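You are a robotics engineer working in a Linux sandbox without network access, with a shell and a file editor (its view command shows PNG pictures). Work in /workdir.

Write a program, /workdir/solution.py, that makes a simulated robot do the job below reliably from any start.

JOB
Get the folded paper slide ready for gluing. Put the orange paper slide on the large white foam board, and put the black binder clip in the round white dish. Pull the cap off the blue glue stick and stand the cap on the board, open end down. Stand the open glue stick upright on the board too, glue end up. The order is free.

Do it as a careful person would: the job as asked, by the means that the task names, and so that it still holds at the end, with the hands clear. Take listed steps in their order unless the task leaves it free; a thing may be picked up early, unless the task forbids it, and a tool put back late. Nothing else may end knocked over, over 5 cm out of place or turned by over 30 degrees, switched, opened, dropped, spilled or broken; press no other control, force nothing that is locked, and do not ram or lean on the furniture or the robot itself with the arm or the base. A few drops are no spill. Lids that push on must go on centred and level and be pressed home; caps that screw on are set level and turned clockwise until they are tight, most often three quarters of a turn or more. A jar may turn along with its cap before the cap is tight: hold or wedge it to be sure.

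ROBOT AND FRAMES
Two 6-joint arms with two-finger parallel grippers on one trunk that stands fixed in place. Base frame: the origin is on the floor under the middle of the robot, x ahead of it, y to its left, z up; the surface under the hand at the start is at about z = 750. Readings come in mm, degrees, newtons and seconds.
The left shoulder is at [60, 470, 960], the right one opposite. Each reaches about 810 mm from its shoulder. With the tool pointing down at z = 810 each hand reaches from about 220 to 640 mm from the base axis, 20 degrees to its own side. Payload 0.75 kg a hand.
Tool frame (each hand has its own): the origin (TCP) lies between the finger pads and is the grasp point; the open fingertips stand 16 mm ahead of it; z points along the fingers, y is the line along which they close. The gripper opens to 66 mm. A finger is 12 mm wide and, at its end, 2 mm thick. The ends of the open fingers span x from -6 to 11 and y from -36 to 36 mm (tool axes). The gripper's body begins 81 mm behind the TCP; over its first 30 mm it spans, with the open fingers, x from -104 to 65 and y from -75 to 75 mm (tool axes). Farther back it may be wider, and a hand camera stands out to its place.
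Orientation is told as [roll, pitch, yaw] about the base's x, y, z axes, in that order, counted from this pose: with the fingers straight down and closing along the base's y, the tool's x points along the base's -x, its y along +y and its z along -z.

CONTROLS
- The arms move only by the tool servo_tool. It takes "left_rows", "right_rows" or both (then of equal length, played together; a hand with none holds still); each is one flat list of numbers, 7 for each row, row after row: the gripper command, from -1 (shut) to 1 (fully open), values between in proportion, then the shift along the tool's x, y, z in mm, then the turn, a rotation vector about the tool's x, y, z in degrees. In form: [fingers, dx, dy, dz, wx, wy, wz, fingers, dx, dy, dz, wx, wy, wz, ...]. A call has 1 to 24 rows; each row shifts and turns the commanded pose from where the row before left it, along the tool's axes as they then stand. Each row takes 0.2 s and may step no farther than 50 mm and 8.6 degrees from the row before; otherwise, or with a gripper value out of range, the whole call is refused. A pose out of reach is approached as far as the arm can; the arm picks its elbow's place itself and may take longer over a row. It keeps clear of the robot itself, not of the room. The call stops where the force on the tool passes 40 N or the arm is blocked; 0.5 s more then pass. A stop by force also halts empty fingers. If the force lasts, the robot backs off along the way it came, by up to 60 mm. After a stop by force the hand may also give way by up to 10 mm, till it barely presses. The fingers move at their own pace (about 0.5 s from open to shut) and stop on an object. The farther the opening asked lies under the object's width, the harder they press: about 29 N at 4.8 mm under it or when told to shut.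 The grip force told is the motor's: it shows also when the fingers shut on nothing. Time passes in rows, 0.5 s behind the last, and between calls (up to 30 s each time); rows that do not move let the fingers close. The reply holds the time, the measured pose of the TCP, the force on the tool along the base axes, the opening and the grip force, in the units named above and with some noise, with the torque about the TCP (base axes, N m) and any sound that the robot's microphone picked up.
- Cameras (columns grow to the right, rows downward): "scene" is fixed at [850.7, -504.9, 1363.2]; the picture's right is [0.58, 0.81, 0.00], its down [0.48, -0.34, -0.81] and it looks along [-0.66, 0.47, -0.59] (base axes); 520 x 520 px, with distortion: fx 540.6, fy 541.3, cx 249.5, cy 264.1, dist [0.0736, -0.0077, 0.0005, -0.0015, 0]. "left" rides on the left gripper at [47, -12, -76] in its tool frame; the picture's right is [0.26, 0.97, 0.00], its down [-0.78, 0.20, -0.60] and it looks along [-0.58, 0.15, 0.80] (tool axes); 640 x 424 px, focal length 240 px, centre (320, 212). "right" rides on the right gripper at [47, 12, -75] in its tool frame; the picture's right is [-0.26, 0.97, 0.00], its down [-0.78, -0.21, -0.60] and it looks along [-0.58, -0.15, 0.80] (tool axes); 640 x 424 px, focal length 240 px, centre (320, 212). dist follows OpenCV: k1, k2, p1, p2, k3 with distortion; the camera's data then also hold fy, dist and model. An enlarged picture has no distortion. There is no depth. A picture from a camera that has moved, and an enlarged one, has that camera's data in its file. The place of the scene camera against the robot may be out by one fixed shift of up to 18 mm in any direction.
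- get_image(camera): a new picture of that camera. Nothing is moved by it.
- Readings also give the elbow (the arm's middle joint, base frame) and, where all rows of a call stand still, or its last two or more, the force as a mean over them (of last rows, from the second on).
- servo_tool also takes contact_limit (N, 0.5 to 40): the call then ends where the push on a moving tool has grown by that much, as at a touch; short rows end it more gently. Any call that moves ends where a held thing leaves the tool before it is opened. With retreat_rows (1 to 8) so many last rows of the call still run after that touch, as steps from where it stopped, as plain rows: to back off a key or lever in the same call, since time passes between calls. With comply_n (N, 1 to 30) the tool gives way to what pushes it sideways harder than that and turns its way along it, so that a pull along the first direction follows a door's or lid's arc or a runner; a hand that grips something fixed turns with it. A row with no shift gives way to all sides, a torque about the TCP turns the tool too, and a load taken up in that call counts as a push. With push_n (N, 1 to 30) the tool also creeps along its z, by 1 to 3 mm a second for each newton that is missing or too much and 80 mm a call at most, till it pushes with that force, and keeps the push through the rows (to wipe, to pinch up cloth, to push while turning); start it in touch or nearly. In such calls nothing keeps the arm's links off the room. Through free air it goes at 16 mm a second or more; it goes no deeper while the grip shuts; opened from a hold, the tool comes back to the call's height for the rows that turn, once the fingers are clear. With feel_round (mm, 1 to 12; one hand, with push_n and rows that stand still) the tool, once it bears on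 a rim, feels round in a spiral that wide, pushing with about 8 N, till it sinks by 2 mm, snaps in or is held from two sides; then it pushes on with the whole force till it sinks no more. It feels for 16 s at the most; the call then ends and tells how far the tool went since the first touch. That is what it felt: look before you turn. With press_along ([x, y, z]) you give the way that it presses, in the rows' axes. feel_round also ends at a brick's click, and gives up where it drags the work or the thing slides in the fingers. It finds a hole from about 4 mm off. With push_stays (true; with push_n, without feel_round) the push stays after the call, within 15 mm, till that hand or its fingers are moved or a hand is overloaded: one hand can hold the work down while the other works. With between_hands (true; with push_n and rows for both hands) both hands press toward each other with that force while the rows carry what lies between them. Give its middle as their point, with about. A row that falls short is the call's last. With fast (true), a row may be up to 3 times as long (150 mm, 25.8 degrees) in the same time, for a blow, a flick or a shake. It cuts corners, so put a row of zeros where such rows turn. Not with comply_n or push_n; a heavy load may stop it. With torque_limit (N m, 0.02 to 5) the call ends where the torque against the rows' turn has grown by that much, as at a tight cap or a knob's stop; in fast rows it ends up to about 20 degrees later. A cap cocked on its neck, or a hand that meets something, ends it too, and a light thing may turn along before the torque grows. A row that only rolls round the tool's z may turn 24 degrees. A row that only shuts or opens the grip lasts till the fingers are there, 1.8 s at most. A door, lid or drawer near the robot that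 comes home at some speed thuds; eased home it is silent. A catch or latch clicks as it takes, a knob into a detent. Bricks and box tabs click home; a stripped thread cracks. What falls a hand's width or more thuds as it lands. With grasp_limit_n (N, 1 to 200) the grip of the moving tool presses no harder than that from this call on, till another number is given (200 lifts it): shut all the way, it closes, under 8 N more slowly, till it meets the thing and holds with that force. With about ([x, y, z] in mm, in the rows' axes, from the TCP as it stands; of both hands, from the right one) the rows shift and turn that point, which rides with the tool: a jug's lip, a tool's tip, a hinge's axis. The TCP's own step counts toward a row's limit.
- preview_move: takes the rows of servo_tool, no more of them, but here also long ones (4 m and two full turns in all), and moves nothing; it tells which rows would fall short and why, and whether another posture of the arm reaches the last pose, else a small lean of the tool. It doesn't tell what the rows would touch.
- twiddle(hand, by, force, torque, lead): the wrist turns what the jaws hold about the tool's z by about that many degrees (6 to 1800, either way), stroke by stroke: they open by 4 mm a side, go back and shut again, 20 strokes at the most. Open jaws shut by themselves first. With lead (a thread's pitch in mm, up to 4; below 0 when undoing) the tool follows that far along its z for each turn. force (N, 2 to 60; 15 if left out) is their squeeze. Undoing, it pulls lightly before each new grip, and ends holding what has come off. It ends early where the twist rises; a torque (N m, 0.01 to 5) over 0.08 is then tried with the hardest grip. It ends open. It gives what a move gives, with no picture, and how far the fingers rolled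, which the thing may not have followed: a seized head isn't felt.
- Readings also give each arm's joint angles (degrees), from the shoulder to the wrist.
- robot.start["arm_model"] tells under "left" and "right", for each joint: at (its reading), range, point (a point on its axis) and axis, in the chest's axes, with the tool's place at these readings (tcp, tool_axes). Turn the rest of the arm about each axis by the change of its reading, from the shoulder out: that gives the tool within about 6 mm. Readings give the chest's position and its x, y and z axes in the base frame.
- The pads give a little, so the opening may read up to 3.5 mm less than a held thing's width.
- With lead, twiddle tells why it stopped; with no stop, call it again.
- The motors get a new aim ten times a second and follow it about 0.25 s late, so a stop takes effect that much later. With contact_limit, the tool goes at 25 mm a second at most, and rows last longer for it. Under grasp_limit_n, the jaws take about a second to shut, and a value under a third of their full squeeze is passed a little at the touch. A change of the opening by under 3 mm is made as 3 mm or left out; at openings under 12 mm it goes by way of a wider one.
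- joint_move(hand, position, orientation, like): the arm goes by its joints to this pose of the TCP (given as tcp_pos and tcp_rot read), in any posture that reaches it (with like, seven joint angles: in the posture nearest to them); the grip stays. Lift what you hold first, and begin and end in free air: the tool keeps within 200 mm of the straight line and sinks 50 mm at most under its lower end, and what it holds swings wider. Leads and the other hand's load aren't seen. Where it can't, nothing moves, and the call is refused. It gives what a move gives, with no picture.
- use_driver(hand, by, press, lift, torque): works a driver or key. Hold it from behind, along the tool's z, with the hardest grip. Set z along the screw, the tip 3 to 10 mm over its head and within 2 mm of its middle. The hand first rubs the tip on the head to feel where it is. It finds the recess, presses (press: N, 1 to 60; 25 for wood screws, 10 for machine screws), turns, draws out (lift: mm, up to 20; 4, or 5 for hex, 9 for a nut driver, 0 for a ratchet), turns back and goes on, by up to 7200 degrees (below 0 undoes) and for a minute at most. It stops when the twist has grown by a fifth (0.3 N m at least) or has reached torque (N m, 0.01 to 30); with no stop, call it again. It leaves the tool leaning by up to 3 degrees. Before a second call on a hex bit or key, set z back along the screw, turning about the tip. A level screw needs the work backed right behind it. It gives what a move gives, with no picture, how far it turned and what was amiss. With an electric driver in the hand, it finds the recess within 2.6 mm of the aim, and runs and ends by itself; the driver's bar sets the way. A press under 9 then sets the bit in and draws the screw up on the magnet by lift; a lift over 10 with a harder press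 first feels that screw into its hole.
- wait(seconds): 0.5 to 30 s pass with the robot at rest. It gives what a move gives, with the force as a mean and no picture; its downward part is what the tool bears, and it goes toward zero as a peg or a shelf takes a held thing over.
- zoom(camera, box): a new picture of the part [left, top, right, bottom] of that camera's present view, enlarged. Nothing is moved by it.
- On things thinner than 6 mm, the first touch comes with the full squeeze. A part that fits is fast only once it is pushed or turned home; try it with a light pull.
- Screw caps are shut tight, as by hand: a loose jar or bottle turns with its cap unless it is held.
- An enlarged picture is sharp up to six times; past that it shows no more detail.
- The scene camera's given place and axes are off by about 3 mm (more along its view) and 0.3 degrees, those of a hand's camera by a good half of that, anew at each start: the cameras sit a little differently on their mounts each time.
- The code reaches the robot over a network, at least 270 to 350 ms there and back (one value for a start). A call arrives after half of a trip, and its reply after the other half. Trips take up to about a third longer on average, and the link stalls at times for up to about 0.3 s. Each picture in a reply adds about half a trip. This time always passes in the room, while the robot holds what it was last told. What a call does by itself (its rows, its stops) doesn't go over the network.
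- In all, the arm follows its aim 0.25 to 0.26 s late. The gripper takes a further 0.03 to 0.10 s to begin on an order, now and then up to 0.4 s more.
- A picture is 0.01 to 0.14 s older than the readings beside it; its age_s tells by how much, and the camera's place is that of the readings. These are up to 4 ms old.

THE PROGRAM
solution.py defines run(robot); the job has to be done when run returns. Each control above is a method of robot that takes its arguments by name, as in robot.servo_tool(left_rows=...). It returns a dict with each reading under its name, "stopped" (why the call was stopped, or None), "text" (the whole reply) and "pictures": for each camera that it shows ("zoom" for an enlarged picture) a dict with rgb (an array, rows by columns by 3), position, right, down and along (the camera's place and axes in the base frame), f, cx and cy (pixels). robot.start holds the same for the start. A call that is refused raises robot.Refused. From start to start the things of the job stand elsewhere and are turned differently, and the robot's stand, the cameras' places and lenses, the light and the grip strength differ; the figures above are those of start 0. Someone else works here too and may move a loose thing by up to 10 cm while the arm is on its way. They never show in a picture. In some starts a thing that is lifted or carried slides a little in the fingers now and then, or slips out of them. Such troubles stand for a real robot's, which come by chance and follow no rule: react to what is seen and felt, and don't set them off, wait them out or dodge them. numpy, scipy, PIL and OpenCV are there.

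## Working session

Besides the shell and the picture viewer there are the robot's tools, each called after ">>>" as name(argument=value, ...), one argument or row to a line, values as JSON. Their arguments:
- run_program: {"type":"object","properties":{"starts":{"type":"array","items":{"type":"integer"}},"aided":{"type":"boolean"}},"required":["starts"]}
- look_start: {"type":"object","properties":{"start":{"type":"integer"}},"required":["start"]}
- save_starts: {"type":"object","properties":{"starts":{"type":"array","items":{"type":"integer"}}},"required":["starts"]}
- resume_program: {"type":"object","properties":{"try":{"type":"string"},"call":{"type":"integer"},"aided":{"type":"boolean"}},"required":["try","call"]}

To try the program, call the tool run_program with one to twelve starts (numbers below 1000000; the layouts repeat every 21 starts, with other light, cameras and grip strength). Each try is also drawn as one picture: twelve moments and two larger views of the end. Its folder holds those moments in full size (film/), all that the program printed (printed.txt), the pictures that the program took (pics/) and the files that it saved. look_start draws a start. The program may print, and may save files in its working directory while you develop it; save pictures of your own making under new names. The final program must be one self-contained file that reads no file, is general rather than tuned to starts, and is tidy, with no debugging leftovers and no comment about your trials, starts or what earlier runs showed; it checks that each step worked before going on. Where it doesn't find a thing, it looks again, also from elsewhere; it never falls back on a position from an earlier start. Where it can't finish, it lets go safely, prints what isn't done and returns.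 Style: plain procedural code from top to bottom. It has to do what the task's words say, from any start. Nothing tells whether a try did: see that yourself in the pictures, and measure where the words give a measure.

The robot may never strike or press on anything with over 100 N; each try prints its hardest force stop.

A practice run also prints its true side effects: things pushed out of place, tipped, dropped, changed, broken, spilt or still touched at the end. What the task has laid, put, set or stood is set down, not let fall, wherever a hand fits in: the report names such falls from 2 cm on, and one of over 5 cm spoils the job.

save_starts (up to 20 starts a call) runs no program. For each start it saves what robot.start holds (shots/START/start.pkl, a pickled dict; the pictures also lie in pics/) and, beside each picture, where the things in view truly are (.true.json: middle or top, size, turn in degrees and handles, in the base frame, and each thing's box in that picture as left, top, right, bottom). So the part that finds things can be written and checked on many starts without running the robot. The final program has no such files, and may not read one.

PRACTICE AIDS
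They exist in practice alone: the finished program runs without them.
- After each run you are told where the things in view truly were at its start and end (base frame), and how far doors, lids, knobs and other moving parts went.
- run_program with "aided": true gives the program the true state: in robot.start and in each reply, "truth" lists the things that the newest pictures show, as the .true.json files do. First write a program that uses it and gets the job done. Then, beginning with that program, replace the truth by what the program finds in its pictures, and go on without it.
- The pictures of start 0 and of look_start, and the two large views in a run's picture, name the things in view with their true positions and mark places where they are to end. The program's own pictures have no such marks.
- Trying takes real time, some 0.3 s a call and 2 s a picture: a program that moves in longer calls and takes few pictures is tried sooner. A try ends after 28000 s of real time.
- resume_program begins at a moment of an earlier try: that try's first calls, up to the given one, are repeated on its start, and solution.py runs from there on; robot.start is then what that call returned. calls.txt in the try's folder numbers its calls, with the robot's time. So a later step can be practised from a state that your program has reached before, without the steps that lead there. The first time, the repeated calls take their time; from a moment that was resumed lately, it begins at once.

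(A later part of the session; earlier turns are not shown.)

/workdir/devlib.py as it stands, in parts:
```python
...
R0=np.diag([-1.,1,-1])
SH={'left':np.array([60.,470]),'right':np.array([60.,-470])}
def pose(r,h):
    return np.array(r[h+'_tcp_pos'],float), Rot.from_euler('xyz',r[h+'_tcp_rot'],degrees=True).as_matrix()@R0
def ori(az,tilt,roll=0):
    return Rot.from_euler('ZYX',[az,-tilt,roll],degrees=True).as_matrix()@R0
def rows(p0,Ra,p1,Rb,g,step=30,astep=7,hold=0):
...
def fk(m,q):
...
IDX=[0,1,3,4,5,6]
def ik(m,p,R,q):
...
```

```bash
cd /workdir; cat > an1.py <<'E'
from devlib import *
import sys
np.set_printoptions(precision=2,suppress=True,linewidth=200)
D=pickle.load(open(sys.argv[1]+'/log.pkl','rb'))
import cv2
out=[]
for h in SH:
    m=D['model'][h];A=[]
    for L in D['log']:
        if L['h']!=h: continue
        r=L['r'];q=np.array(r[h+'_joint angles']);p,R=pose(r,h)
        qm=ik(m,p,R,q);qc=ik(m,L['cp'],L['cR'],q)
        P,Q,J=fk(m,q)
        tau=J.T@np.r_[r[h+'_contact_force'],np.array(r[h+'_ft_torque'])*1000]/1000
        A.append(np.r_[qc[IDX],qm[IDX],tau,L['cp'],p,q[IDX]])
    A=np.array(A)
    np.save(f'/tmp/{h}.npy',A)
    for i in list(range(0,25)): print(h,A[i,18:21],A[i,21:24]-A[i,18:21],A[i,:6]-A[i,6:12],A[i,12:18])
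E
python3 an1.py runs/003_start0; python3 -c "import matplotlib; print(matplotlib.__version__)"
```

```text
left [420. 130. 880.] [-3.   0.7  3.4] [-0.14  0.68 -0.51 -0.11 -0.27 -0.1 ] [ 0.47  1.32  5.31  0.06  3.83 -0.02]
left [420. 130. 885.] [-1.1  0.   0.3] [-0.01  0.32 -0.5  -0.2   0.39  0.15] [ 0.03  2.57  5.91 -0.11  3.21  0.01]
left [420. 130. 890.] [-1.8  0.6 -2.9] [-0.01  0.02 -0.62 -0.22  0.41  0.16] [ 0.46  2.74  4.92  0.05  2.37 -0.01]
left [420. 130. 895.] [-1.9  0.9 -5.5] [ 0.02 -0.36 -0.49 -0.24  0.26  0.19] [0.32 2.94 4.29 0.08 1.78 0.06]
left [420. 130. 900.] [-1.4  0.3 -6.5] [ 0.01 -0.63 -0.21 -0.25  0.16  0.18] [-0.15  3.01  4.24 -0.11  1.74  0.05]
left [420. 130. 905.] [ -2.4   1.4 -10.8] [-0.01 -0.93 -0.55 -0.17  0.29  0.14] [-0.07  3.75  3.51 -0.12  0.76  0.02]
left [420. 130. 910.] [ -2.    1.1 -12.7] [ 0.01 -1.26 -0.36 -0.19  0.23  0.16] [ 0.82  3.63  3.1   0.24  0.5  -0.01]
left [420. 130. 905.] [-1.4  0.6 -7.1] [ 0.   -0.89  0.12 -0.17 -0.32  0.15] [ 0.48  0.83 -0.38  0.11 -0.4   0.  ]
left [420. 130. 900.] [ 0.3 -1.1 -2.1] [ 0.02 -0.59  0.6  -0.23 -0.4   0.18] [-0.02 -1.78 -4.32 -0.09 -2.35 -0.03]
left [420. 130. 895.] [ 0.2 -0.8 -0.5] [ 0.03 -0.23  0.3  -0.21 -0.16  0.19] [ 0.22 -2.37 -4.51  0.02 -2.22 -0.03]
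left [420. 130. 890.] [ 0.2 -1.1  1.8] [-0.    0.08  0.22 -0.2  -0.09  0.16] [-0.26 -2.62 -3.97 -0.15 -1.67 -0.01]
left [420. 130. 885.] [ 1.3 -2.3  6.2] [-0.03  0.39  0.56 -0.17 -0.24  0.13] [-0.03 -2.66 -2.95 -0.05 -0.86  0.01]
left [420. 130. 880.] [ 1.  -1.9  8.9] [ 0.02  0.82  0.36 -0.26 -0.27  0.21] [-0.24 -2.46 -2.26 -0.13 -0.4   0.01]
left [420. 130. 875.] [ 1.4 -2.   8.8] [ 0.04  0.76  0.44 -0.26 -0.29  0.23] [ 0.23 -2.78 -2.63  0.04 -0.55  0.01]
left [420. 130. 870.] [ 1.4 -2.1  8.4] [ 0.03  0.74  0.4  -0.27 -0.23  0.23] [-0.3  -2.97 -2.61 -0.17 -0.45  0.01]
left [420. 130. 865.] [ 1.3 -2.   8.1] [ 0.04  0.7   0.42 -0.27 -0.3   0.24] [ 0.1  -3.04 -2.96 -0.02 -0.7  -0.02]
left [420. 130. 860.] [ 1.9 -2.3  7.8] [ 0.06  0.57  0.59 -0.27 -0.34  0.26] [-0.23 -2.5  -2.02  0.   -0.21  0.03]
left [420. 130. 855.] [ 1.3 -2.1  7.8] [ 0.03  0.7   0.37 -0.28 -0.25  0.24] [-0.06 -2.49 -2.32  0.07 -0.45  0.05]
left [420. 130. 850.] [ 1.4 -2.3  7.2] [-0.02  0.62  0.38 -0.17 -0.19  0.15] [-0.11 -2.81 -2.62  0.03 -0.54  0.  ]
left [420. 130. 855.] [ 0.8 -1.5  1.7] [ 0.    0.23 -0.06 -0.18  0.44  0.18] [ 0.14 -0.39  0.11  0.1  -0.    0.01]
left [420. 130. 860.] [-0.9  0.1 -3.5] [ 0.02 -0.26 -0.26 -0.23  0.33  0.21] [-0.42  1.37  2.08 -0.07  0.74  0.06]
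left [420. 130. 865.] [-2.2  1.3 -7.3] [ 0.03 -0.55 -0.53 -0.26  0.39  0.23] [0.06 3.13 4.18 0.09 1.59 0.04]
left [420. 130. 870.] [ -3.    2.1 -10.8] [ 0.01 -0.92 -0.59 -0.18  0.32  0.17] [0.09 3.04 3.33 0.05 0.97 0.02]
left [420. 130. 875.] [ -3.4   2.4 -14. ] [ 0.01 -1.25 -0.67 -0.2   0.43  0.18] [-0.16  3.46  2.76 -0.04  0.38 -0.  ]
left [420. 130. 880.] [ -3.1   2.6 -14.9] [ 0.05 -1.44 -0.52 -0.21  0.27  0.22] [ 0.04  3.97  2.54  0.06 -0.05 -0.  ]
right [ 400. -130.  900.] [-13.9  -2.1  36.6] [-3.78  6.08  5.29  0.13 -6.28 -0.22] [-0.45 -1.92 -1.78 -0.03 -0.41 -0.06]
right [ 400. -130.  905.] [-14.5  -3.5  29.7] [-3.8   5.49  4.79 -0.03 -6.68  0.06] [ 0.32  0.3   0.13  0.04 -0.11  0.03]
right [ 400. -130.  910.] [-15.8  -5.3  22.5] [-3.7   4.9   4.47  0.62 -8.08 -0.65] [1.09 2.68 3.41 0.01 1.13 0.05]
right [ 400. -130.  915.] [-14.8  -5.5  18.9] [-3.59  4.27  4.73  0.34 -8.99 -0.31] [ 0.72  3.17  2.7  -0.    0.79  0.04]
right [ 400. -130.  920.] [-14.1  -5.2  16.1] [-3.6   3.73  5.01  0.   -9.82 -0.08] [ 0.76  3.89  2.83 -0.01  0.79  0.03]
right [ 400. -130.  925.] [-12.8  -5.1  16.1] [ -3.52   3.4    5.47   0.27 -10.48  -0.3 ] [ 0.91  3.99  3.01 -0.01  0.87  0.02]
right [ 400. -130.  930.] [-13.2  -5.2  15.8] [ -3.56   3.26   5.57   0.27 -10.99  -0.25] [0.82 4.13 3.19 0.01 0.91 0.05]
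right [ 400. -130.  925.] [-12.   -4.2  22.6] [ -3.52   4.08   5.75  -0.01 -11.02   0.01] [ 0.43  1.15 -1.36  0.03 -0.37 -0.05]
right [ 400. -130.  920.] [-11.1  -3.2  28.8] [ -3.41   4.75   5.85  -0.17 -10.51   0.22] [ 0.21 -0.94 -2.97  0.09 -0.88 -0.02]
right [ 400. -130.  915.] [-11.6  -3.9  32.1] [ -3.91   6.5    4.49 -78.7  -25.47  67.52] [-0.75 -1.57 -2.59 -0.01 -0.84 -0.05]
right [ 400. -130.  910.] [-12.2  -4.7  35.2] [ -3.93   7.23   4.06 -78.64 -25.09  67.33] [-0.4  -2.33 -2.6  -0.01 -0.71 -0.07]
right [ 400. -130.  905.] [-12.7  -4.9  36.9] [ -3.93   7.68   3.84 -79.54 -25.06  68.22] [-0.95 -2.62 -2.74 -0.02 -0.83 -0.06]
right [ 400. -130.  900.] [-13.5  -5.1  37.2] [-3.39  6.38  5.   -0.41 -6.25  0.4 ] [-0.88 -2.08 -2.07 -0.02 -0.59 -0.05]
right [ 400. -130.  895.] [-13.6  -5.6  36.8] [-3.22  6.17  4.94 -0.57 -4.36  0.64] [-0.78 -1.91 -1.88 -0.03 -0.5  -0.07]
right [ 400. -130.  890.] [-13.6  -5.   35.9] [-2.99  5.77  4.07 -0.27 -1.47  0.29] [-1.79 -1.27 -1.38 -0.08 -0.68 -0.07]
right [ 400. -130.  885.] [-14.7  -5.7  35.9] [ -4.08   8.52   2.49  81.23  14.9  -92.75] [-0.97 -1.4  -1.34 -0.01 -0.34 -0.03]
right [ 400. -130.  880.] [-15.   -5.4  36.3] [ -4.14   8.72   2.39  74.57  15.99 -86.28] [-1.1  -0.87 -0.89 -0.04 -0.32 -0.05]
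right [ 400. -130.  875.] [-16.   -5.9  37.3] [ -4.15   9.16   2.04  65.18  16.93 -76.91] [-0.97 -0.94 -1.01 -0.03 -0.22 -0.06]
right [ 400. -130.  870.] [-16.2  -5.8  36.9] [ -4.18   9.26   1.75  50.38  17.76 -61.97] [-0.61 -0.58 -0.63 -0.04 -0.02 -0.06]
right [ 400. -130.  875.] [-16.7  -6.6  30.3] [ -4.14   8.33   1.54  49.67  16.98 -61.62] [-0.24  0.27 -0.09  0.08  0.06  0.08]
right [ 400. -130.  880.] [-18.1  -7.6  23.5] [ -4.22   7.5    1.48  59.67  16.32 -71.69] [-0.26  0.58 -0.36  0.05 -0.03  0.04]
right [ 400. -130.  885.] [-18.8  -8.9  16.8] [ -4.17   6.65   1.54  71.72  15.33 -83.74] [1.18 1.15 0.54 0.   0.26 0.  ]
right [ 400. -130.  890.] [-17.9  -8.3  16.7] [ -4.22   6.37   1.96  84.03  14.2  -96.16] [0.43 1.69 0.68 0.01 0.02 0.02]
right [ 400. -130.  895.] [-17.8  -7.4  16.6] [-3.42  3.99  3.93  0.35 -2.67 -0.45] [1.57 2.66 1.77 0.05 0.66 0.06]
right [ 400. -130.  900.] [-17.   -6.8  16.2] [-3.62  4.01  4.4   0.1  -4.88 -0.12] [ 1.06  3.16  2.39 -0.03  0.72  0.01]Traceback (most recent call last):
  File "<string>", line 1, in <module>
    import matplotlib; print(matplotlib.__version__)
    ^^^^^^^^^^^^^^^^^
ModuleNotFoundError: No module named 'matplotlib'
```

```bash
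cd /workdir; cat > an2.py <<'E'
from devlib import *
import sys
np.set_printoptions(precision=2,suppress=True,linewidth=200)
D=pickle.load(open(sys.argv[1]+'/log.pkl','rb'))
for h in SH:
  Ls=[L for L in D['log'] if L['h']==h]
  for i,L in enumerate(Ls):
    r=L['r'];p,R=pose(r,h)
    if i in(0,24,36,48,60,72) or (i>72 and i%3==0) or i==len(Ls)-1:
        print(h,i,L['tag'],r['clock'],p-L['cp'],Rot.from_matrix(R@L['cR'].T).as_rotvec(degrees=True),r[h+'_joint angles'],r[h+'_contact_force'])
print(Ls[0]['r']['text'])
print(set(k for L in D['log'] for k in L['r']))
E
python3 an2.py runs/003_start0
```

```text
left 0 goto 1.9 [-3.   0.7  3.4] [-0.01  0.14  0.  ] [43.5, 32.1, 0.0, 77.3, 0.1, 70.7, 3.4] [-13.1, 11.2, 0.8]
left 24 ax2 27.2 [ -3.1   2.6 -14.9] [ 1.02  1.37 -0.1 ] [43.4, 34.2, 0.0, 77.3, 0.2, 70.3, 3.1] [-1.5, 1.3, -8.5]
left 36 ax0 39.6 [  0.5   1.4 -11.1] [ 0.83  1.14 -0.2 ] [43.1, 34.4, 0.0, 76.1, 0.2, 70.9, 2.9] [16.4, -14.9, -1.4]
left 48 ax0 52.4 [-2.5 -0.3  4. ] [-0.41 -0.18 -0.  ] [43.5, 31.9, 0.0, 77.4, 0.2, 70.3, 3.4] [-15.1, 13.1, -0.9]
left 60 ax1 65.1 [0.7 1.  3.7] [-0.41 -0.18 -0.2 ] [43.2, 32.1, 0.0, 77.1, 0.2, 70.3, 2.9] [-13.1, 14.7, -1.1]
left 72 ax1 77.9 [ -1.9  -0.7 -11.2] [ 0.9   1.07 -0.1 ] [43.5, 34.3, 0.0, 76.3, 0.1, 70.8, 3.4] [15.9, -15.7, -1.3]
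left 75 rot0 81.0 [-0.7  0.4  3.3] [-0.53 -0.01 -0.13] [44.9, 35.1, 0.0, 72.1, -3.9, 76.7, 5.8] [-14.2, 14.6, -1.9]
left 78 rot0 84.2 [ -1.8  -0.3 -11.3] [ 1.27  0.89 -0.11] [43.6, 34.4, 0.0, 76.1, -0.3, 71.1, 3.6] [16.1, -14.9, -1.1]
left 81 rot0 87.6 [ -1.2  -0.5 -10.2] [ 1.08  1.12 -0.15] [41.7, 31.8, 0.0, 80.7, 4.9, 65.2, -0.4] [15.6, -15.0, -1.3]
left 84 rot0 90.8 [-0.3  0.8  3.9] [-0.68 -0.34 -0.2 ] [43.2, 31.9, 0.0, 77.5, 0.3, 69.9, 2.9] [-13.4, 14.4, -1.8]
left 87 rot1 93.9 [-0.9 -0.1  3.6] [-0.37 -0.07 -0.03] [41.8, 35.4, 0.0, 71.6, 4.3, 77.3, 0.6] [-16.3, 13.4, -1.5]
left 90 rot1 97.0 [ -0.4   0.7 -10.6] [ 0.88  1.35 -0.2 ] [43.3, 34.5, 0.0, 75.9, 0.3, 71.2, 2.9] [16.4, -14.1, -2.6]
left 93 rot1 100.3 [ -0.1   1.2 -10.4] [ 0.84  1.25 -0.06] [44.8, 31.6, 0.0, 81.1, -4.3, 64.6, 6.4] [15.0, -14.6, -1.7]
left 96 rot1 103.4 [-1.4 -0.1  3.1] [-0.35 -0.1  -0.  ] [43.4, 32.1, 0.0, 77.2, 0.2, 70.3, 3.3] [-13.7, 13.2, -3.1]
left 99 rot2 106.6 [-1.3 -0.6  3.3] [-0.42 -0.08 -0.6 ] [43.4, 32.2, 0.0, 77.0, 0.3, 70.5, 8.7] [-11.3, 9.2, 0.0]
left 102 rot2 109.8 [-0.6 -0.3  3.5] [-0.33 -0.24  0.3 ] [43.4, 32.3, 0.0, 76.9, 0.1, 70.5, 3.6] [-3.4, 3.4, 1.8]
left 105 rot2 113.0 [-0.5 -0.3  3.3] [-0.36 -0.21  0.3 ] [43.4, 32.3, 0.0, 76.9, 0.1, 70.5, -2.4] [-4.0, 3.5, 0.9]
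left 108 rot2 116.3 [0.  0.1 3.1] [-0.33 -0.24 -0.4 ] [43.3, 32.3, 0.0, 76.9, 0.1, 70.5, 2.8] [-2.7, 3.7, 1.8]
left 109 back 118.4 [  0.8   1.  -11.6] [ 0.9   0.8  -0.11] [52.0, 19.6, 0.0, 80.7, 0.1, 80.9, 51.8] [3.6, -4.3, -5.5]
right 0 goto 121.2 [-13.9  -2.1  36.6] [-3.89  7.72 -7.93] [44.2, 4.9, 0.0, 122.4, 37.3, 7.2, -36.4] [1.6, -0.4, 4.7]
right 24 ax2 146.7 [-17.   -6.8  16.2] [-5.46  9.24 -8.38] [44.1, 6.7, 0.0, 123.5, 39.9, 6.5, -38.7] [-1.7, 2.1, -7.4]
right 36 ax0 159.5 [-13.1  -5.   19.7] [-5.07  9.07 -8.42] [43.8, 6.8, 0.0, 122.7, 40.3, 6.8, -39.1] [12.4, 8.6, -4.9]
right 48 ax0 172.1 [-16.7  -5.8  31.7] [-4.23  8.07 -8.24] [44.2, 4.8, 0.0, 123.4, 38.1, 6.6, -36.9] [-10.9, -6.8, 1.6]
right 60 ax1 184.6 [-14.2  -3.1  21.2] [-5.01  8.71 -8.24] [44.3, 6.7, 0.0, 122.6, 38.6, 6.5, -37.4] [8.8, 10.2, -5.3]
right 72 ax1 197.7 [-15.8  -8.8  30.7] [-4.3   8.44 -8.42] [43.7, 4.7, 0.0, 123.6, 39.7, 7.1, -38.6] [-7.7, -9.1, 1.9]
right 75 rot0 201.0 [-13.4  -3.   36.2] [-3.96  7.6  -8.07] [43.0, 4.9, 0.0, 125.8, 110.8, 7.3, -107.7] [-1.5, 2.8, 3.0]
right 78 rot0 204.5 [-15.   -8.   30.1] [-3.82  8.49 -8.62] [43.6, 4.9, 0.0, 123.6, 43.7, 6.8, -42.2] [-8.3, -6.7, -0.1]
right 81 rot0 207.6 [-15.9  -7.5  30.5] [-3.92  8.16 -8.44] [45.1, 5.3, 0.0, 120.2, 6.9, 12.8, -7.8] [-8.9, -9.5, -0.7]
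right 84 rot0 210.9 [-15.1  -2.9  31.4] [-4.28  8.05 -7.55] [44.0, 5.3, 0.0, 122.7, 40.8, 7.3, -40.2] [4.1, 2.5, 1.6]
right 87 rot1 214.2 [-17.4  -6.1  30.3] [-4.27  7.92 -7.97] [42.4, 5.3, 0.0, 121.2, 39.7, 13.4, -35.8] [-11.2, -6.5, -0.6]
right 90 rot1 217.2 [-12.4  -4.7  31.4] [-4.22  8.37 -8.41] [43.8, 5.4, 0.0, 122.5, 37.0, 7.2, -35.8] [6.1, 1.6, 1.1]
right 93 rot1 221.0 [-13.9  -4.9  28.6] [-4.52  8.76 -8.54] [45.7, 5.4, 0.0, 125.0, 39.4, 0.2, -40.9] [8.1, 3.9, -0.4]
right 96 rot1 224.3 [-16.4  -6.7  26.4] [-4.57  8.59 -8.3 ] [44.0, 5.4, 0.0, 123.5, 40.0, 6.8, -38.8] [-8.5, -4.7, -0.9]
right 99 rot2 227.8 [-17.1  -5.7  30.5] [-4.34  8.34 -8.17] [41.1, 5.4, 0.0, 123.0, 63.4, 12.7, -67.4] [-10.5, -5.5, 1.9]
right 102 rot2 230.9 [-14.2  -5.6  29. ] [-4.13  8.76 -8.43] [43.7, 5.4, 0.0, 123.0, 41.3, 7.2, -39.8] [2.1, -0.5, 1.6]
right 105 rot2 234.2 [-14.4  -6.6  27.7] [-4.29  8.72 -8.58] [46.8, 5.4, 0.0, 123.0, -23.7, 6.3, 30.3] [-1.4, -4.4, -1.1]
right 108 rot2 237.6 [-14.6  -3.5  30. ] [-4.15  7.88 -8.02] [44.2, 5.4, 0.0, 123.0, 40.7, 6.4, -39.7] [0.9, 2.2, -0.3]
right 109 back 240.7 [ 6.7 18.3 42. ] [-3.93  7.91 -8.08] [49.3, 19.9, 0.0, 52.7, 4.5, 115.3, 58.9] [-12.4, -13.7, -12.1]
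clock: 121.2
left_tcp_pos: [334.6, 116.7, 970.4]
left_tcp_rot: [0.9, 0.8, -0.1]
left_contact_force: [5.2, -4.8, -4.7]
left_ft_torque: [-0.33, -0.18, -0.06]
left_opening: 65.9
left_gripper_force: 0.0
left_joint angles: [52.1, 19.5, 0.0, 80.6, 0.1, 81.0, 51.9]
left_elbow: [155.9, 347.1, 1222.9]
right_tcp_pos: [386.1, -132.1, 936.6]
right_tcp_rot: [5.2, -47.0, 43.0]
right_contact_force: [1.6, -0.4, 4.7]
right_ft_torque: [-0.15, 0.28, 0.22]
right_opening: 65.9
right_gripper_force: 0.1
right_joint angles: [44.2, 4.9, 0.0, 122.4, 37.3, 7.2, -36.4]
right_elbow: [121.1, -411.0, 1254.0]
right hand out of reach, approached as far as the arm can: row 10 (row 10: the arm can't take that pose from this posture; short by 14.0 mm and 6.0 degrees)
right joints allow a turn about the tool's z of: [220.0, -140.0]
chest position: [-0.1, 0.0, 959.8]
chest axes: [[1.0, 0.0, 0.0], [0.0, 1.0, 0.0], [0.0, 0.0, 1.0]]
{'right_gripper_force', 'left_tcp_rot', 'left_gripper_force', 'left_contact_force', 'left_opening', "left joints allow a turn about the tool's z of", 'right_joint angles', 'left_ft_torque', "right joints allow a turn about the tool's z of", 'right_tcp_pos', 'left_tcp_pos', 'right_elbow', 'right hand out of reach, approached as far as the arm can', 'text', 'left_joint angles', 'left_elbow', 'clock', 'right_ft_torque', 'stopped', 'right_contact_force', 'chest axes', 'right_tcp_rot', 'chest position', 'right_opening'}
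```

```bash
cd /workdir; cat > an3.py <<'E'
from devlib import *
import sys
np.set_printoptions(precision=3,suppress=True,linewidth=200)
D=pickle.load(open(sys.argv[1]+'/log.pkl','rb'))
h='left';m=D['model'][h];X=[];Y=[];E=[]
for L in D['log']:
    if L['h']!=h: continue
    r=L['r'];q=np.array(r[h+'_joint angles']);p,R=pose(r,h)
    qm=ik(m,p,R,q);qc=ik(m,L['cp'],L['cR'],q)
    P,Q,J=fk(m,q);E.append(P-p)
    F=np.array(r[h+'_contact_force']);T=np.array(r[h+'_ft_torque'])
    X.append(np.r_[(J[:3].T@F)/1000,J[3:].T@T]);Y.append((qc-qm)[IDX])
X=np.array(X);Y=np.array(Y)
print('fk err',np.abs(E).max(0))
for j in range(6):
    A=np.c_[X[:,j],X[:,6+j],np.ones(len(X))]
    c=np.linalg.lstsq(A,Y[:,j],rcond=None)[0]
    print(j,c,np.std(Y[:,j]),np.std(A@c-Y[:,j]),np.percentile(Y[:,j],[2,10,90,98]))
    A=np.c_[X[:,:3],X[:,9:],np.ones(len(X))]
    c=np.linalg.lstsq(A,Y[:,j],rcond=None)[0]
    print('   ',c,np.std(A@c-Y[:,j]))
E
python3 an3.py runs/003_start0
```

```text
fk err [0.775 0.711 0.835]
0 [-0.199  1.043  0.024] 0.14727780170045648 0.11225436987584408 [-0.226 -0.191  0.212  0.264]
    [-0.129  0.005 -0.003  0.624 -0.009 -1.929  0.022] 0.10257658976867699
1 [-0.59  -4.436  0.013] 0.9176399527582448 0.5884003805688399 [-1.676 -1.615  0.71   0.832]
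    [-0.023 -0.552  0.322  0.133 -0.176  0.452 -0.119] 0.13812804839989307
2 [-0.064  0.355 -0.015] 0.498070895848247 0.18123894918077854 [-0.739 -0.609  0.609  0.784]
    [-0.019 -0.058 -0.068 -0.394 -0.015  0.197  0.02 ] 0.1729532388162817
3 [ 0.203 -0.416 -0.171] 0.11383234868959563 0.10504396279341638 [-0.447 -0.273 -0.075  0.089]
    [ 0.028 -0.002 -0.006 -0.614 -0.065  0.646 -0.173] 0.10323852238103395
4 [ 0.006 -0.645 -0.014] 0.3074767479144209 0.15200888883258143 [-0.683 -0.384  0.354  0.466]
    [-0.032 -0.007  0.006  0.188 -0.65  -0.147 -0.013] 0.15051092085310616
5 [136.996  -4.31    0.207] 0.25943971919685144 0.1991232896515455 [-0.38  -0.146  0.458  0.572]
    [-0.168  0.01  -0.007  0.839 -0.045 -4.197  0.188] 0.1775387518447356
```

```bash
cd /workdir; cat >> devlib.py <<'E'

class Ctl:
    def __init__(s,robot):
        s.robot=robot;s.r=robot.start;s.m=robot.start['arm_model'];s.log=[]
        s.cmd={h:list(pose(s.r,h)) for h in SH}
        s.edge={h:np.array([[-.2,-1.4,-.55,-.25,-.35,-.25],[.2,.75,.5,.25,.35,.25]]) for h in SH}
        s.grip={h:1. for h in SH}
    def pose(s,h): return pose(s.r,h)
    def q(s,h): return ik(s.m[h],*s.pose(h),s.r[h+'_joint angles'])
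    def note(s,h,tag,**k):
        s.log.append(dict(h=h,tag=tag,cp=s.cmd[h][0],cR=s.cmd[h][1],r={a:v for a,v in s.r.items() if a not in('truth','pictures')},**k))
    def jmove(s,h,p,R,like=None):
        e=Rot.from_matrix(R@R0).as_euler('xyz',degrees=True)
        k={} if like is None else dict(like=[float(v) for v in like])
        s.r=s.robot.joint_move(hand=h,position=[float(v) for v in p],orientation=[float(v) for v in e],**k)
        s.cmd[h]=[np.array(p,float),R]
        s.note(h,'jmove',tp=np.array(p,float),tR=R)
    def move(s,h,p,R,step=25,astep=6,**kw):
        m=s.m[h];p=np.array(p,float);p0,Ra=s.pose(h);q0=q=s.q(h)
        off=(ik(m,*s.cmd[h],q)-q)[IDX];off0=off.copy()
        rv=Rot.from_matrix(R@Ra.T).as_rotvec()
        n=int(max(1,np.ceil(np.linalg.norm(p-p0)/step),np.ceil(np.degrees(np.linalg.norm(rv))/astep)))
        rw=[];cp,cR=s.cmd[h];side=np.zeros(6,int)
        for k in range(1,n+1):
            qk=ik(m,p0+(p-p0)*k/n,Rot.from_rotvec(rv*k/n).as_matrix()@Ra,q)
            d=(qk-q)[IDX];q=qk
            mv=np.abs(d)>np.array([.03,.04,.06,.15,.12,.2])
            side=np.where(mv,np.sign(d),side).astype(int)
            off=np.where(side>0,s.edge[h][1],np.where(side<0,s.edge[h][0],off0))
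            qc=qk.copy();qc[IDX]+=off
            P,Q,_=fk(m,qc)
            rw+=rows(cp,cR,P,Q,s.grip[h],48,8.4);cp,cR=P,Q
        for i in range(0,len(rw),168):
            s.r=s.robot.servo_tool(**{h+'_rows':rw[i:i+168]},**kw)
        s.cmd[h]=[cp,cR]
        short=[v for k,v in s.r.items() if 'out of reach' in k]
        if s.r['stopped'] or short:
            print('STOP',h,s.r['stopped'],short); s.cmd[h]=list(s.pose(h))
        else:
            q1=s.q(h);now=(ik(m,cp,cR,q1)-q1)[IDX]
            for j in range(6):
                if side[j]: s.edge[h][int(side[j]>0),j]=now[j]
        s.note(h,'move',tp=p,tR=R,side=side,q0=q0)
    def err(s,h,p,R):
        P,Q=s.pose(h);return np.linalg.norm(P-p),np.degrees(np.linalg.norm(Rot.from_matrix(Q@R.T).as_rotvec()))
    def goto(s,h,p,R,tol=1.0,n=4,**k):
        es=[]
        for i in range(n):
            s.move(h,p,R,**k);e=s.err(h,p,R);es.append('%.1f/%.1f'%e)
            if e[0]<tol and e[1]<.8: break
        return es
    def pic(s,cam):
        c=s.robot.get_image(camera=cam)['pictures'][cam];return c
E
cat > reach.py <<'E'
from devlib import *
np.set_printoptions(precision=0,suppress=True,linewidth=200)
M=pickle.load(open('shots/0/start.pkl','rb'))['arm_model']
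def seeds(h,p):
    az=np.degrees(np.arctan2(*(p[:2]-SH[h])[::-1]))*(1 if h=='right' else -1)
    return [[az,30,0,70,a,b,c] for a,b,c in[(0,60,0),(60,40,-60),(-60,40,60),(60,-40,-60),(-60,-40,60)]]
for h,p,az,t in [('right',[320,130,790],90,57),('right',[300,165,790],90,57),('right',[330,115,790],90,57),('right',[320,130,790],100,57),('right',[380,-30,790],90,57),('left',[320,130,822],-90,45),('left',[380,-30,822],-90,45),('left',[430,-80,822],-90,45),('left',[430,-80,822],-75,45),('left',[320,200,767],-90,45),('left',[320,250,767],-90,45),('left',[380,20,822],-90,45)]:
    p=np.array(p,float);print(h,p,az,t)
    S=set()
    for s in seeds(h,p):
        q=ik(M[h],p,ori(az,t),s);P,Q,_=fk(M[h],q)
        if np.linalg.norm(P-p)<1: S.add(tuple(np.round((q+180)%360-180).astype(int).tolist()))
    print('   ',S)
E
python3 reach.py
```

```text
right [320. 130. 790.] 90 57
    {(59, 53, 0, 77, 96, 26, -115), (59, 53, 0, 77, -84, -26, 65)}
right [300. 165. 790.] 90 57
    {(63, 57, 0, 70, -90, -23, 74), (63, 57, 0, 70, 90, 22, -106)}
right [330. 115. 790.] 90 57
    {(57, 52, 0, 80, -83, -27, 62), (57, 52, 0, 80, 97, 27, -118)}
right [320. 130. 790.] 100 57
    {(56, 56, 0, 71, -97, -36, 71), (56, 56, 0, 71, 83, 36, -109)}
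right [380. -30. 790.] 90 57
    {(40, 42, 0, 102, 101, 41, -137), (40, 42, 0, 102, -79, -41, 43)}
left [320. 130. 822.] -90 45
    {(37, 22, 0, 126, -92, -34, 49), (37, 22, 0, 126, 88, 34, -131)}
left [380. -30. 822.] -90 45
    {(48, 41, 0, 86, -117, -32, 89), (48, 41, 0, 86, 63, 32, -91)}
left [430. -80. 822.] -90 45
    {(48, 54, 0, 60, 48, 40, -73), (48, 54, 0, 60, -132, -40, 107)}
left [430. -80. 822.] -75 45
    {(51, 50, 0, 69, 43, 25, -57), (51, 50, 0, 69, -137, -25, 123)}
left [320. 200. 767.] -90 45
    {(26, 29, 0, 133, -83, -40, 26), (26, 29, 0, 133, 97, 40, -154)}
left [320. 250. 767.] -90 45
    {(17, 151, 0, -114, 49, 116, -40), (17, 28, 0, 137, -89, -43, 22), (17, 28, 0, 137, 91, 43, -158)}
left [380.  20. 822.] -90 45
    {(44, 36, 0, 97, 70, 33, -103), (44, 36, 0, 97, -110, -33, 77)}
```

```bash
cd /workdir; { cat devlib.py; cat <<'E'
def run(robot):
    C=Ctl(robot);pics=[]
    def shot(h,p,az,t,roll=0):
        R=ori(az,t,roll);es=C.goto(h,p,R,n=3)
        c=C.pic(h);pics.append(dict(h=h,c=c,r=C.log[-1]['r']))
        print(h,p,az,t,es,C.r[h+'_joint angles'])
    C.goto('right',[300,-380,1050],ori(0,0),n=1)
    C.goto('left',[300,420,1050],ori(0,0),n=1)
    sc=robot.start['pictures']['scene'];tiles=[C.pic('scene')]
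    for v in (200,300,400):
        for u in (80,190,300,400):
            tiles.append(robot.zoom(camera='scene',box=[u,v,u+120,v+120])['pictures']['zoom'])
    for a in [([300,220,1000],0,0),([300,220,900],0,0),([300,220,830],0,0),([300,220,830],-45,0),([320,250,900],-90,0),([320,250,900],-135,0),([320,250,900],0,0),([320,200,900],60,0),
              ([450,100,900],0,0),([480,80,830],-20,0),([480,80,880],-20,20),([420,60,900],-60,20),([380,40,900],-90,25),([380,40,860],-90,45),([340,200,850],-90,45),([320,230,800],-90,45),([320,300,900],-90,45),([320,300,950],-90,0),([300,420,1050],0,0)]:
        shot('left',*a)
    for a in [([330,-200,950],0,0),([330,-200,880],45,0),([330,-100,900],90,0),([450,-120,880],0,0),([450,-120,830],45,0),([450,-120,880],120,0),([330,-60,920],90,0),([330,0,900],90,30),([320,60,880],90,45),([320,100,850],90,57),([320,130,810],90,57),([320,130,850],100,57),([330,0,920],90,30),([330,-200,1000],45,0)]:
        shot('right',*a)
    pickle.dump(dict(log=C.log,model=C.m,pics=pics,tiles=tiles),open('log.pkl','wb'))
E
} > solution.py
```

```text
(no output)
```

>>> run_program(
  starts=[0],
)

```text
start 0: the program ran to its end; ended at 162 s after 133 calls; force stops 0; side effects: none; picture: runs/004_start0/film.png
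truly, at the start (base frame, mm): paper slide middle [506.0, 63.0, 761.0], its own corners [[450.0, 108.0, 758.0], [435.0, 73.0, 758.0], [544.0, 32.0, 750.0], [555.0, 57.0, 750.0]], 75% lying open; foam base board top [320.0, 200.0, 755.0], turned -90.0 degrees; binder clip middle [502.0, -120.0, 758.0], turned -15.0 degrees; ramekin middle [345.0, -339.0, 773.0], turned -60.0 degrees; glue stick middle [380.0, -30.0, 791.0], turned -90.0 degrees; glue stick cap middle [380.0, -30.0, 822.0], turned -90.0 degrees; foam base board middle [320.0, 200.0, 752.0], turned -90.0 degrees; blue glue stick knob middle [380.0, -30.0, 756.0], turned to -0.0 degrees (shut 0.0, open 720.0); black binder clip jaw middle [500.0, -120.0, 758.0], turned to -0.0 degrees (shut 0.0, open 38.0); black binder clip upper wire middle [508.0, -122.0, 766.0], turned to -0.0 degrees (shut 0.0, open 160.0); black binder clip lower wire middle [514.0, -123.0, 751.0], turned to -0.0 degrees (shut 0.0, open 160.0); paper swim ring middle [435.0, -315.0, 750.0], its own corners [[424.0, -304.0, 750.0], [424.0, -326.0, 750.0], [446.0, -326.0, 750.0], [446.0, -304.0, 750.0]], 100% lying open; paper air bed middle [546.0, -98.0, 750.0], its own corners [[530.0, -93.0, 750.0], [536.0, -112.0, 750.0], [566.0, -101.0, 750.0], [560.0, -83.0, 750.0]], 100% lying open; paper swim ring middle [543.0, -102.0, 750.0], its own corners [[532.0, -91.0, 750.0], [532.0, -113.0, 750.0], [554.0, -113.0, 750.0], [554.0, -91.0, 750.0]], 100% lying open; paper pool middle [619.0, 285.0, 767.0], turned -80.0 degrees; wooden parasol stand middle [500.0, -345.0, 763.0], turned -90.0 degrees
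truly, at the end (base frame, mm): paper slide middle [506.0, 63.0, 761.0], its own corners [[450.0, 108.0, 758.0], [435.0, 73.0, 758.0], [544.0, 32.0, 750.0], [555.0, 57.0, 750.0]], 75% lying open; foam base board top [320.0, 200.0, 755.0], turned -90.0 degrees; binder clip middle [502.0, -120.0, 758.0], turned -15.0 degrees; ramekin middle [345.0, -339.0, 773.0], turned -60.0 degrees; glue stick middle [380.0, -30.0, 791.0], turned -90.0 degrees; glue stick cap middle [380.0, -30.0, 822.0], turned -90.0 degrees; paper swim ring middle [435.0, -315.0, 750.0], its own corners [[424.0, -304.0, 750.0], [424.0, -326.0, 750.0], [446.0, -326.0, 750.0], [446.0, -304.0, 750.0]], 100% lying open; blue glue stick knob middle [380.0, -30.0, 756.0], turned to -0.0 degrees (shut 0.0, open 720.0); black binder clip upper wire middle [508.0, -122.0, 766.0], turned to -0.0 degrees (shut 0.0, open 160.0); black binder clip jaw middle [500.0, -120.0, 758.0], turned to -0.0 degrees (shut 0.0, open 38.0); black binder clip lower wire middle [514.0, -123.0, 751.0], turned to -0.0 degrees (shut 0.0, open 160.0); paper swim ring middle [430.0, -385.0, 750.0], its own corners [[419.0, -374.0, 750.0], [419.0, -396.0, 750.0], [441.0, -396.0, 750.0], [441.0, -374.0, 750.0]], 100% lying open; wooden parasol stand middle [500.0, -345.0, 763.0], turned -90.0 degrees; paper swim ring middle [543.0, -102.0, 750.0], its own corners [[532.0, -91.0, 750.0], [532.0, -113.0, 750.0], [554.0, -113.0, 750.0], [554.0, -91.0, 750.0]], 100% lying open; paper air bed middle [546.0, -98.0, 750.0], its own corners [[530.0, -93.0, 750.0], [536.0, -112.0, 750.0], [566.0, -101.0, 750.0], [560.0, -83.0, 750.0]], 100% lying open; foam base board middle [320.0, 200.0, 752.0], turned -90.0 degrees
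truly, parts that move: blue glue stick knob turns from 0 (shut) to 720 (open) degrees: -0 at the start, -0 to -0 on the way, -0 at the end; black binder clip jaw turns from 0 (shut) to 38 (open) degrees: -0 at the start, -0 to -0 on the way, -0 at the end; black binder clip upper wire turns from 0 (shut) to 160 (open) degrees: -0 at the start, -0 to -0 on the way, -0 at the end; black binder clip lower wire turns from 0 (shut) to 160 (open) degrees: -0 at the start, -0 to -0 on the way, -0 at the end
 '2.0/0.5'] [43.4, 41.0, 0.0, 58.6, 0.4, 80.7, 43.0]
left [480, 80, 830] -20 0 ['2.5/0.7', '1.7/0.3', '2.3/0.4'] [42.9, 54.6, 0.0, 46.2, -0.1, 78.8, 22.8]
left [480, 80, 880] -20 20 ['2.8/0.6', '2.4/0.6', '1.2/0.5'] [45.9, 36.9, 0.0, 71.8, -11.0, 53.6, 30.8]
left [420, 60, 900] -60 20 ['2.6/0.6', '3.6/0.4', '2.3/0.5'] [47.2, 29.3, 0.0, 81.5, 5.3, 50.2, -15.7]
left [380, 40, 900] -90 25 ['1.3/0.6', '1.9/0.4', '3.0/0.5'] [47.2, 28.1, 0.0, 84.1, 21.4, 50.6, -54.1]
left [380, 40, 860] -90 45 ['1.0/0.4', '1.9/0.3', '1.4/0.3'] [42.0, 29.6, 0.0, 99.8, 65.0, 35.3, -98.2]
left [340, 200, 850] -90 45 ['4.5/0.7', '2.1/0.5', '0.8/0.3'] [24.7, 14.7, 0.0, 129.5, 74.7, 41.9, -126.9]
left [320, 230, 800] -90 45 ['2.1/0.3', '0.7/0.3'] [21.0, 21.2, 0.0, 136.5, 87.1, 41.3, -147.4]
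left [320, 300, 900] -90 45 ['1.8/0.8', '1.2/0.6', '1.3/0.4'] [6.4, -0.3, 0.0, 137.3, 58.9, 55.5, -124.2]
left [320, 300, 950] -90 0 ['2.4/1.3', '0.8/0.2'] [33.3, -4.9, 0.0, 117.2, -0.3, 67.8, -56.7]
left [300, 420, 1050] 0 0 ['2.9/0.6', '2.2/0.4', '3.3/0.5'] [11.5, -21.0, 0.0, 113.6, 0.2, 87.5, 11.8]
right [330, -200, 950] 0 0 ['3.7/0.7', '1.8/0.4', '1.2/0.2'] [45.1, 7.8, 0.0, 101.7, 0.1, 70.6, 44.9]
right [330, -200, 880] 45 0 ['2.9/0.4', '1.7/0.3', '1.8/0.5'] [45.3, 13.4, 0.0, 108.6, -0.1, 58.1, -0.2]
right [330, -100, 900] 90 0 ['1.5/0.2', '5.6/1.0', '2.2/0.4'] [53.9, 24.6, 0.0, 86.7, -0.4, 68.5, -36.2]
right [450, -120, 880] 0 0 ['1.2/0.4', '0.6/0.4'] [41.8, 38.8, 0.0, 66.1, 0.1, 75.2, 42.2]
right [450, -120, 830] 45 0 ['3.1/0.2', '3.1/0.4', '1.6/0.2'] [41.9, 42.5, 0.0, 69.6, 0.1, 68.1, -3.3]
right [450, -120, 880] 120 0 ['4.6/0.7', '0.7/0.2'] [42.0, 38.8, 0.0, 65.9, -0.1, 75.3, -78.2]
right [330, -60, 920] 90 0 ['2.7/0.4', '3.3/0.4', '0.8/0.2'] [56.7, 29.9, 0.0, 73.8, 0.0, 76.6, -33.3]
right [330, 0, 900] 90 30 ['1.3/0.3', '1.6/0.3', '1.9/0.3'] [53.8, 26.5, 0.0, 89.1, 25.6, 42.3, -52.0]
right [320, 60, 880] 90 45 ['3.2/0.8', '1.1/0.4', '1.2/0.3'] [56.3, 33.0, 0.0, 88.9, 53.0, 29.5, -74.5]
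right [320, 100, 850] 90 57 ['0.9/0.8', '2.4/0.7', '2.6/0.5'] [57.1, 41.7, 0.0, 86.9, 90.9, 27.3, -110.4]
right [320, 130, 810] 90 57 ['4.0/0.6', '1.8/0.6', '3.6/0.8'] [59.0, 50.7, 0.0, 78.1, 92.8, 25.4, -110.6]
right [320, 130, 850] 100 57 ['3.3/0.4', '2.9/0.8', '1.3/0.2'] [56.4, 48.9, 0.0, 71.7, 74.6, 37.1, -98.3]
right [330, 0, 920] 90 30 ['4.2/0.9', '0.8/0.4'] [53.8, 24.9, 0.0, 87.3, 24.4, 45.7, -50.3]
right [330, -200, 1000] 45 0 ['6.6/1.3', '3.3/1.3', '2.1/0.6'] [45.1, 5.5, 0.0, 95.1, 0.0, 79.9, -0.2]
```

```bash
cd /workdir; cat > an4.py <<'E'
from devlib import *
import sys
np.set_printoptions(precision=2,suppress=True,linewidth=200,sign=' ',floatmode='fixed')
D=pickle.load(open(sys.argv[1]+'/log.pkl','rb'))
a,b=int(sys.argv[2]),int(sys.argv[3])
for L in D['log'][a:b]:
    h=L['h'];m=D['model'][h];r=L['r'];q=np.array(r[h+'_joint angles']);p,R=pose(r,h)
    qm=ik(m,p,R,q);qc=ik(m,L['cp'],L['cR'],q);qt=ik(m,L['tp'],L['tR'],q)
    print(h[0],r['clock'],'want',(qt-L['q0'])[[0,1,3,5]],'miss',(qm-qt)[[0,1,3,5]],'off',(qc-qm)[[0,1,3,5]],p-L['tp'])
E
python3 an4.py runs/004_start0 2 50
```

```text
l 15.2 want [ 35.41  21.05 -11.01  -9.63] miss [ 0.26 -0.43  0.23 -0.43] off [-0.06  1.18 -0.78  0.08] [-0.10 -0.30  1.40]
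l 16.3 want [-0.26  0.43 -0.23  0.43] miss [ 0.78  0.15 -0.24  0.09] off [ 0.04  1.02 -0.54  0.33] [-2.80 -3.90  0.30]
l 17.4 want [-0.78 -0.15  0.24 -0.09] miss [ 0.19  0.21 -0.35  0.34] off [-0.15 -0.80  0.40 -0.01] [-1.00 -1.70  0.50]
l 19.8 want [ -0.19   6.64  12.33 -19.17] miss [-0.09  0.20 -0.34  0.70] off [-0.06  0.82  0.74 -0.61] [-0.40  0.40  0.30]
l 21.8 want [  0.09   8.05   5.11 -13.72] miss [-0.01  0.14 -0.09  0.09] off [-0.05  0.68  0.83 -0.70] [-0.30 -0.30 -0.50]
l 24.8 want [ 0.02 -0.13  0.08 -0.07] miss [-0.02  0.18  0.43 -0.61] off [-0.03  0.50  0.40 -0.09] [-1.10  0.80 -2.70]
l 25.8 want [ 0.02 -0.18 -0.43  0.61] miss [-0.07  0.24 -0.32  0.49] off [ 0.04 -1.04 -0.22 -0.16] [ 0.60  0.50 -0.20]
l 28.7 want [-5.85 -9.48 -3.12 12.19] miss [ 0.18 -0.23  0.20 -0.19] off [-0.25 -0.81 -0.42  0.03] [-0.50 -0.10  0.50]
l 31.6 want [-0.18  0.23 -0.19  0.15] miss [-0.05 -0.38 -0.21  0.08] off [-0.19 -0.43 -0.21 -0.05] [ 1.40 -0.50  3.20]
l 32.6 want [ 0.05  0.38  0.21 -0.08] miss [-0.07  0.00  0.04  0.15] off [ 0.01  0.68  0.78 -0.20] [-0.30  0.90 -0.20]
l 38.5 want [ 0.05  0.01 -0.05 -0.11] miss [-0.08  0.13  0.62 -0.02] off [ 0.09  0.55  0.16 -0.19] [-3.20  2.30 -3.50]
l 39.6 want [ 0.08 -0.13 -0.62  0.02] miss [-0.06  0.17 -0.11  0.02] off [ 0.07 -0.97 -0.31 -0.20] [ 0.40 -0.20 -0.50]
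l 42.9 want [ 5.90  5.49 -7.68  2.06] miss [-0.16 -0.17 -0.06  0.29] off [ 0.23  0.85 -0.25 -0.25] [ 0.90  1.50  1.40]
l 43.9 want [ 0.16  0.17  0.06 -0.29] miss [ 0.07 -0.10  0.63 -0.55] off [ 0.15  0.95  0.15 -0.15] [-1.80  0.70 -2.20]
l 44.9 want [-0.07  0.10 -0.63  0.55] miss [-0.20  0.07  0.14 -0.10] off [-0.04  0.88 -0.39 -0.16] [-0.30  0.50 -1.10]
l 48.4 want [ -2.38  30.59 -50.47  19.81] miss [-0.11  0.50 -0.32  0.18] off [ 0.06  0.39 -0.07 -0.34] [ 0.70  0.40 -3.00]
l 49.5 want [ 0.11 -0.50  0.32 -0.18] miss [-0.12  0.63 -0.40  0.18] off [ 0.27 -1.61  0.55 -0.33] [ 1.40  0.90 -3.90]
l 50.5 want [ 0.12 -0.63  0.40 -0.18] miss [-0.06  0.03  0.30 -0.18] off [ 0.33 -1.63  0.25 -0.16] [-0.80  0.20 -1.80]
l 52.7 want [ -0.55  13.45 -12.12  -1.47] miss [-0.04  0.28 -0.20  0.57] off [ 0.11  0.11  0.14 -0.73] [-1.60  0.80 -1.70]
l 53.7 want [ 0.04 -0.28  0.20 -0.57] miss [ 0.05  0.42 -0.51  0.22] off [ 0.28 -2.06  0.76 -0.95] [ 0.20 -0.60 -1.60]
l 54.8 want [-0.05 -0.42  0.51 -0.22] miss [ 0.04  0.23 -0.21 -0.43] off [ 0.07 -2.29  0.97 -0.53] [ 1.30 -1.40 -1.20]
l 56.8 want [  2.94 -17.91  25.93 -25.27] miss [ 0.01 -0.35  0.11  0.17] off [ 0.27 -1.93  0.87 -0.70] [-1.30 -0.30  2.50]
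l 57.9 want [-0.01  0.35 -0.11 -0.17] miss [ 0.07 -0.41  0.35 -0.15] off [ 0.20  0.53 -0.21 -0.55] [-0.90  0.00  2.20]
l 59.0 want [-0.07  0.41 -0.35  0.15] miss [ 0.03  0.16 -0.24 -0.01] off [ 0.04  0.36  0.03 -0.33] [ 1.10 -0.40  0.00]
l 61.6 want [ 1.23 -7.77  9.52 -3.40] miss [-0.03 -0.59  0.66 -0.53] off [ 0.30 -1.34  0.21  0.20] [ 0.00  1.40  2.20]
l 62.7 want [ 0.03  0.59 -0.66  0.53] miss [-0.01 -0.61  0.73 -0.02] off [ 0.30  0.97 -0.70  0.22] [-2.90  1.40  1.50]
l 63.8 want [ 0.01  0.61 -0.73  0.02] miss [ 0.01  0.16  0.03  0.15] off [ 0.30  0.81 -0.74  0.07] [-0.10  1.10 -2.00]
l 66.3 want [ 0.08 -1.12  2.96  0.40] miss [ 0.00  0.16 -0.29  0.39] off [ 0.29  0.65  0.50 -0.17] [ 0.70  0.90 -0.70]
l 67.5 want [-0.00 -0.16  0.29 -0.39] miss [ 0.01  0.12  0.16 -0.07] off [ 0.28 -1.46  0.34 -0.48] [-0.90  0.00 -1.70]
l 68.5 want [-0.01 -0.12 -0.16  0.07] miss [ 0.02 -0.07 -0.34 -0.02] off [ 0.27 -1.38 -0.40 -0.46] [ 1.70 -0.80  2.40]
l 70.6 want [ -5.16   1.37  15.90 -15.22] miss [ 0.05 -0.15  0.13 -0.09] off [-0.01  0.80  0.21 -0.39] [-0.60  0.80 -0.10]
l 71.7 want [-0.05  0.15 -0.13  0.09] miss [-0.02  0.12  0.23 -0.21] off [ 0.01  0.68 -0.63 -0.18] [-0.10  0.60 -1.80]
l 72.8 want [ 0.02 -0.12 -0.23  0.21] miss [-0.04  0.13 -0.11 -0.17] off [ 0.05 -1.51 -0.52  0.01] [ 1.30 -0.30 -0.30]
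l 75.5 want [-17.33 -14.94  29.85   6.43] miss [-0.12 -0.34 -0.22  0.38] off [ 0.13 -1.18  0.44 -0.38] [ 1.80 -1.20  4.00]
l 76.7 want [ 0.12  0.34  0.22 -0.38] miss [-0.06 -0.03  0.07  0.39] off [ 0.36  0.71  0.36 -0.78] [-2.00  0.70 -0.30]
l 77.8 want [ 0.06  0.03 -0.07 -0.39] miss [ 0.01  0.10 -0.20  0.26] off [ 0.34  0.61 -0.32 -1.04] [ 0.00 -0.70  0.30]
l 79.7 want [-3.91  6.32  6.92 -0.49] miss [ 0.25 -0.19 -0.14 -0.21] off [-0.12  0.90  0.50 -0.83] [ 1.10 -1.40  1.20]
l 80.8 want [-0.25  0.19  0.14  0.21] miss [ 0.11  0.11  0.04 -0.09] off [-0.23  0.79  0.47 -0.29] [-0.10 -0.40 -0.60]
l 83.2 want [-14.59 -21.70   0.98  13.91] miss [-0.31 -0.20  0.27 -0.31] off [ 0.08 -0.98 -0.58  0.02] [ 1.50  0.80  0.70]
l 84.5 want [ 0.31  0.20 -0.27  0.31] miss [-0.28  0.32 -0.20  0.64] off [ 0.62  0.47 -0.38 -0.62] [-0.70  0.90 -0.50]
l 85.5 want [ 0.28 -0.32  0.20 -0.64] miss [ 0.16  0.17 -0.14  0.22] off [ 0.46 -1.15  0.61 -1.05] [-0.20 -1.30  0.20]
l 88.4 want [ 26.73  -4.62 -19.97  12.18] miss [-0.04 -0.59  0.36 -1.07] off [ 0.50  1.06 -0.75  0.45] [ 1.70 -0.80  1.50]
l 89.4 want [ 0.04  0.59 -0.36  1.07] miss [ 0.13  0.04 -0.19  0.18] off [ 0.37  1.02 -0.55  0.28] [ 0.40 -0.20  0.70]
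l 94.0 want [-21.56 -16.57  -3.53  20.09] miss [-0.33 -0.65  0.05  0.05] off [ 0.42 -0.51 -0.60  0.23] [-1.20  1.00  2.50]
l 95.2 want [ 0.33  0.65 -0.05 -0.05] miss [-0.54 -0.16 -0.12  0.24] off [ 0.90  1.18 -0.48 -0.01] [-0.30  1.70  1.30]
l 96.3 want [ 0.54  0.16  0.12 -0.24] miss [-0.31  0.50  0.01 -0.45] off [ 1.21  0.68  0.60 -0.60] [ 2.40  0.10 -2.20]
r 99.4 want [ 25.23  28.55 -10.88 -16.40] miss [-0.20 -0.04  0.16  0.44] off [ 0.40  0.79 -0.71 -0.25] [ 0.30 -3.70 -0.50]
r 100.4 want [ 0.20  0.04 -0.16 -0.44] miss [-0.02  0.12 -0.02 -0.38] off [ 0.42  0.67 -0.69  0.13] [ 0.40  1.60 -0.70]
```

```bash
cd /workdir; cp runs/004_start0/log.pkl cal0.pkl; { cat devlib.py; cat <<'E'
def run(robot):
    C=Ctl(robot);h='left';m=C.m[h]
    C.move(h,[400,130,870],ori(-40,0))
    qc=ik(m,*C.cmd[h],C.q(h));q0=qc.copy()
    def step(j,d,n=1,hold=0):
        rw=[]
        for k in range(n):
            qc[j]+=d/n;P,Q,_=fk(m,qc);rw+=rows(*C.cmd[h],P,Q,1);C.cmd[h]=[P,Q]
        C.r=robot.servo_tool(left_rows=rw+[1,0,0,0,0,0,0]*hold);C.note(h,'step',j=j,qc=qc.copy())
    for j,s in((1,.25),(3,.2),(0,.1),(5,.15)):
        for d in [s]*10+[-s]*16+[s]*16: step(j,d)
        C.r=robot.wait(seconds=2);C.note(h,'wait',j=j,qc=qc.copy())
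        for n in (1,4):
            for d in (-12*s,12*s,-12*s,12*s):
                step(j,d,n)
                C.r=robot.wait(seconds=1);C.note(h,'wait',j=j,qc=qc.copy())
    pickle.dump(dict(log=C.log,model=C.m),open('log.pkl','wb'))
E
} > solution.py
```

```text
(no output)
```

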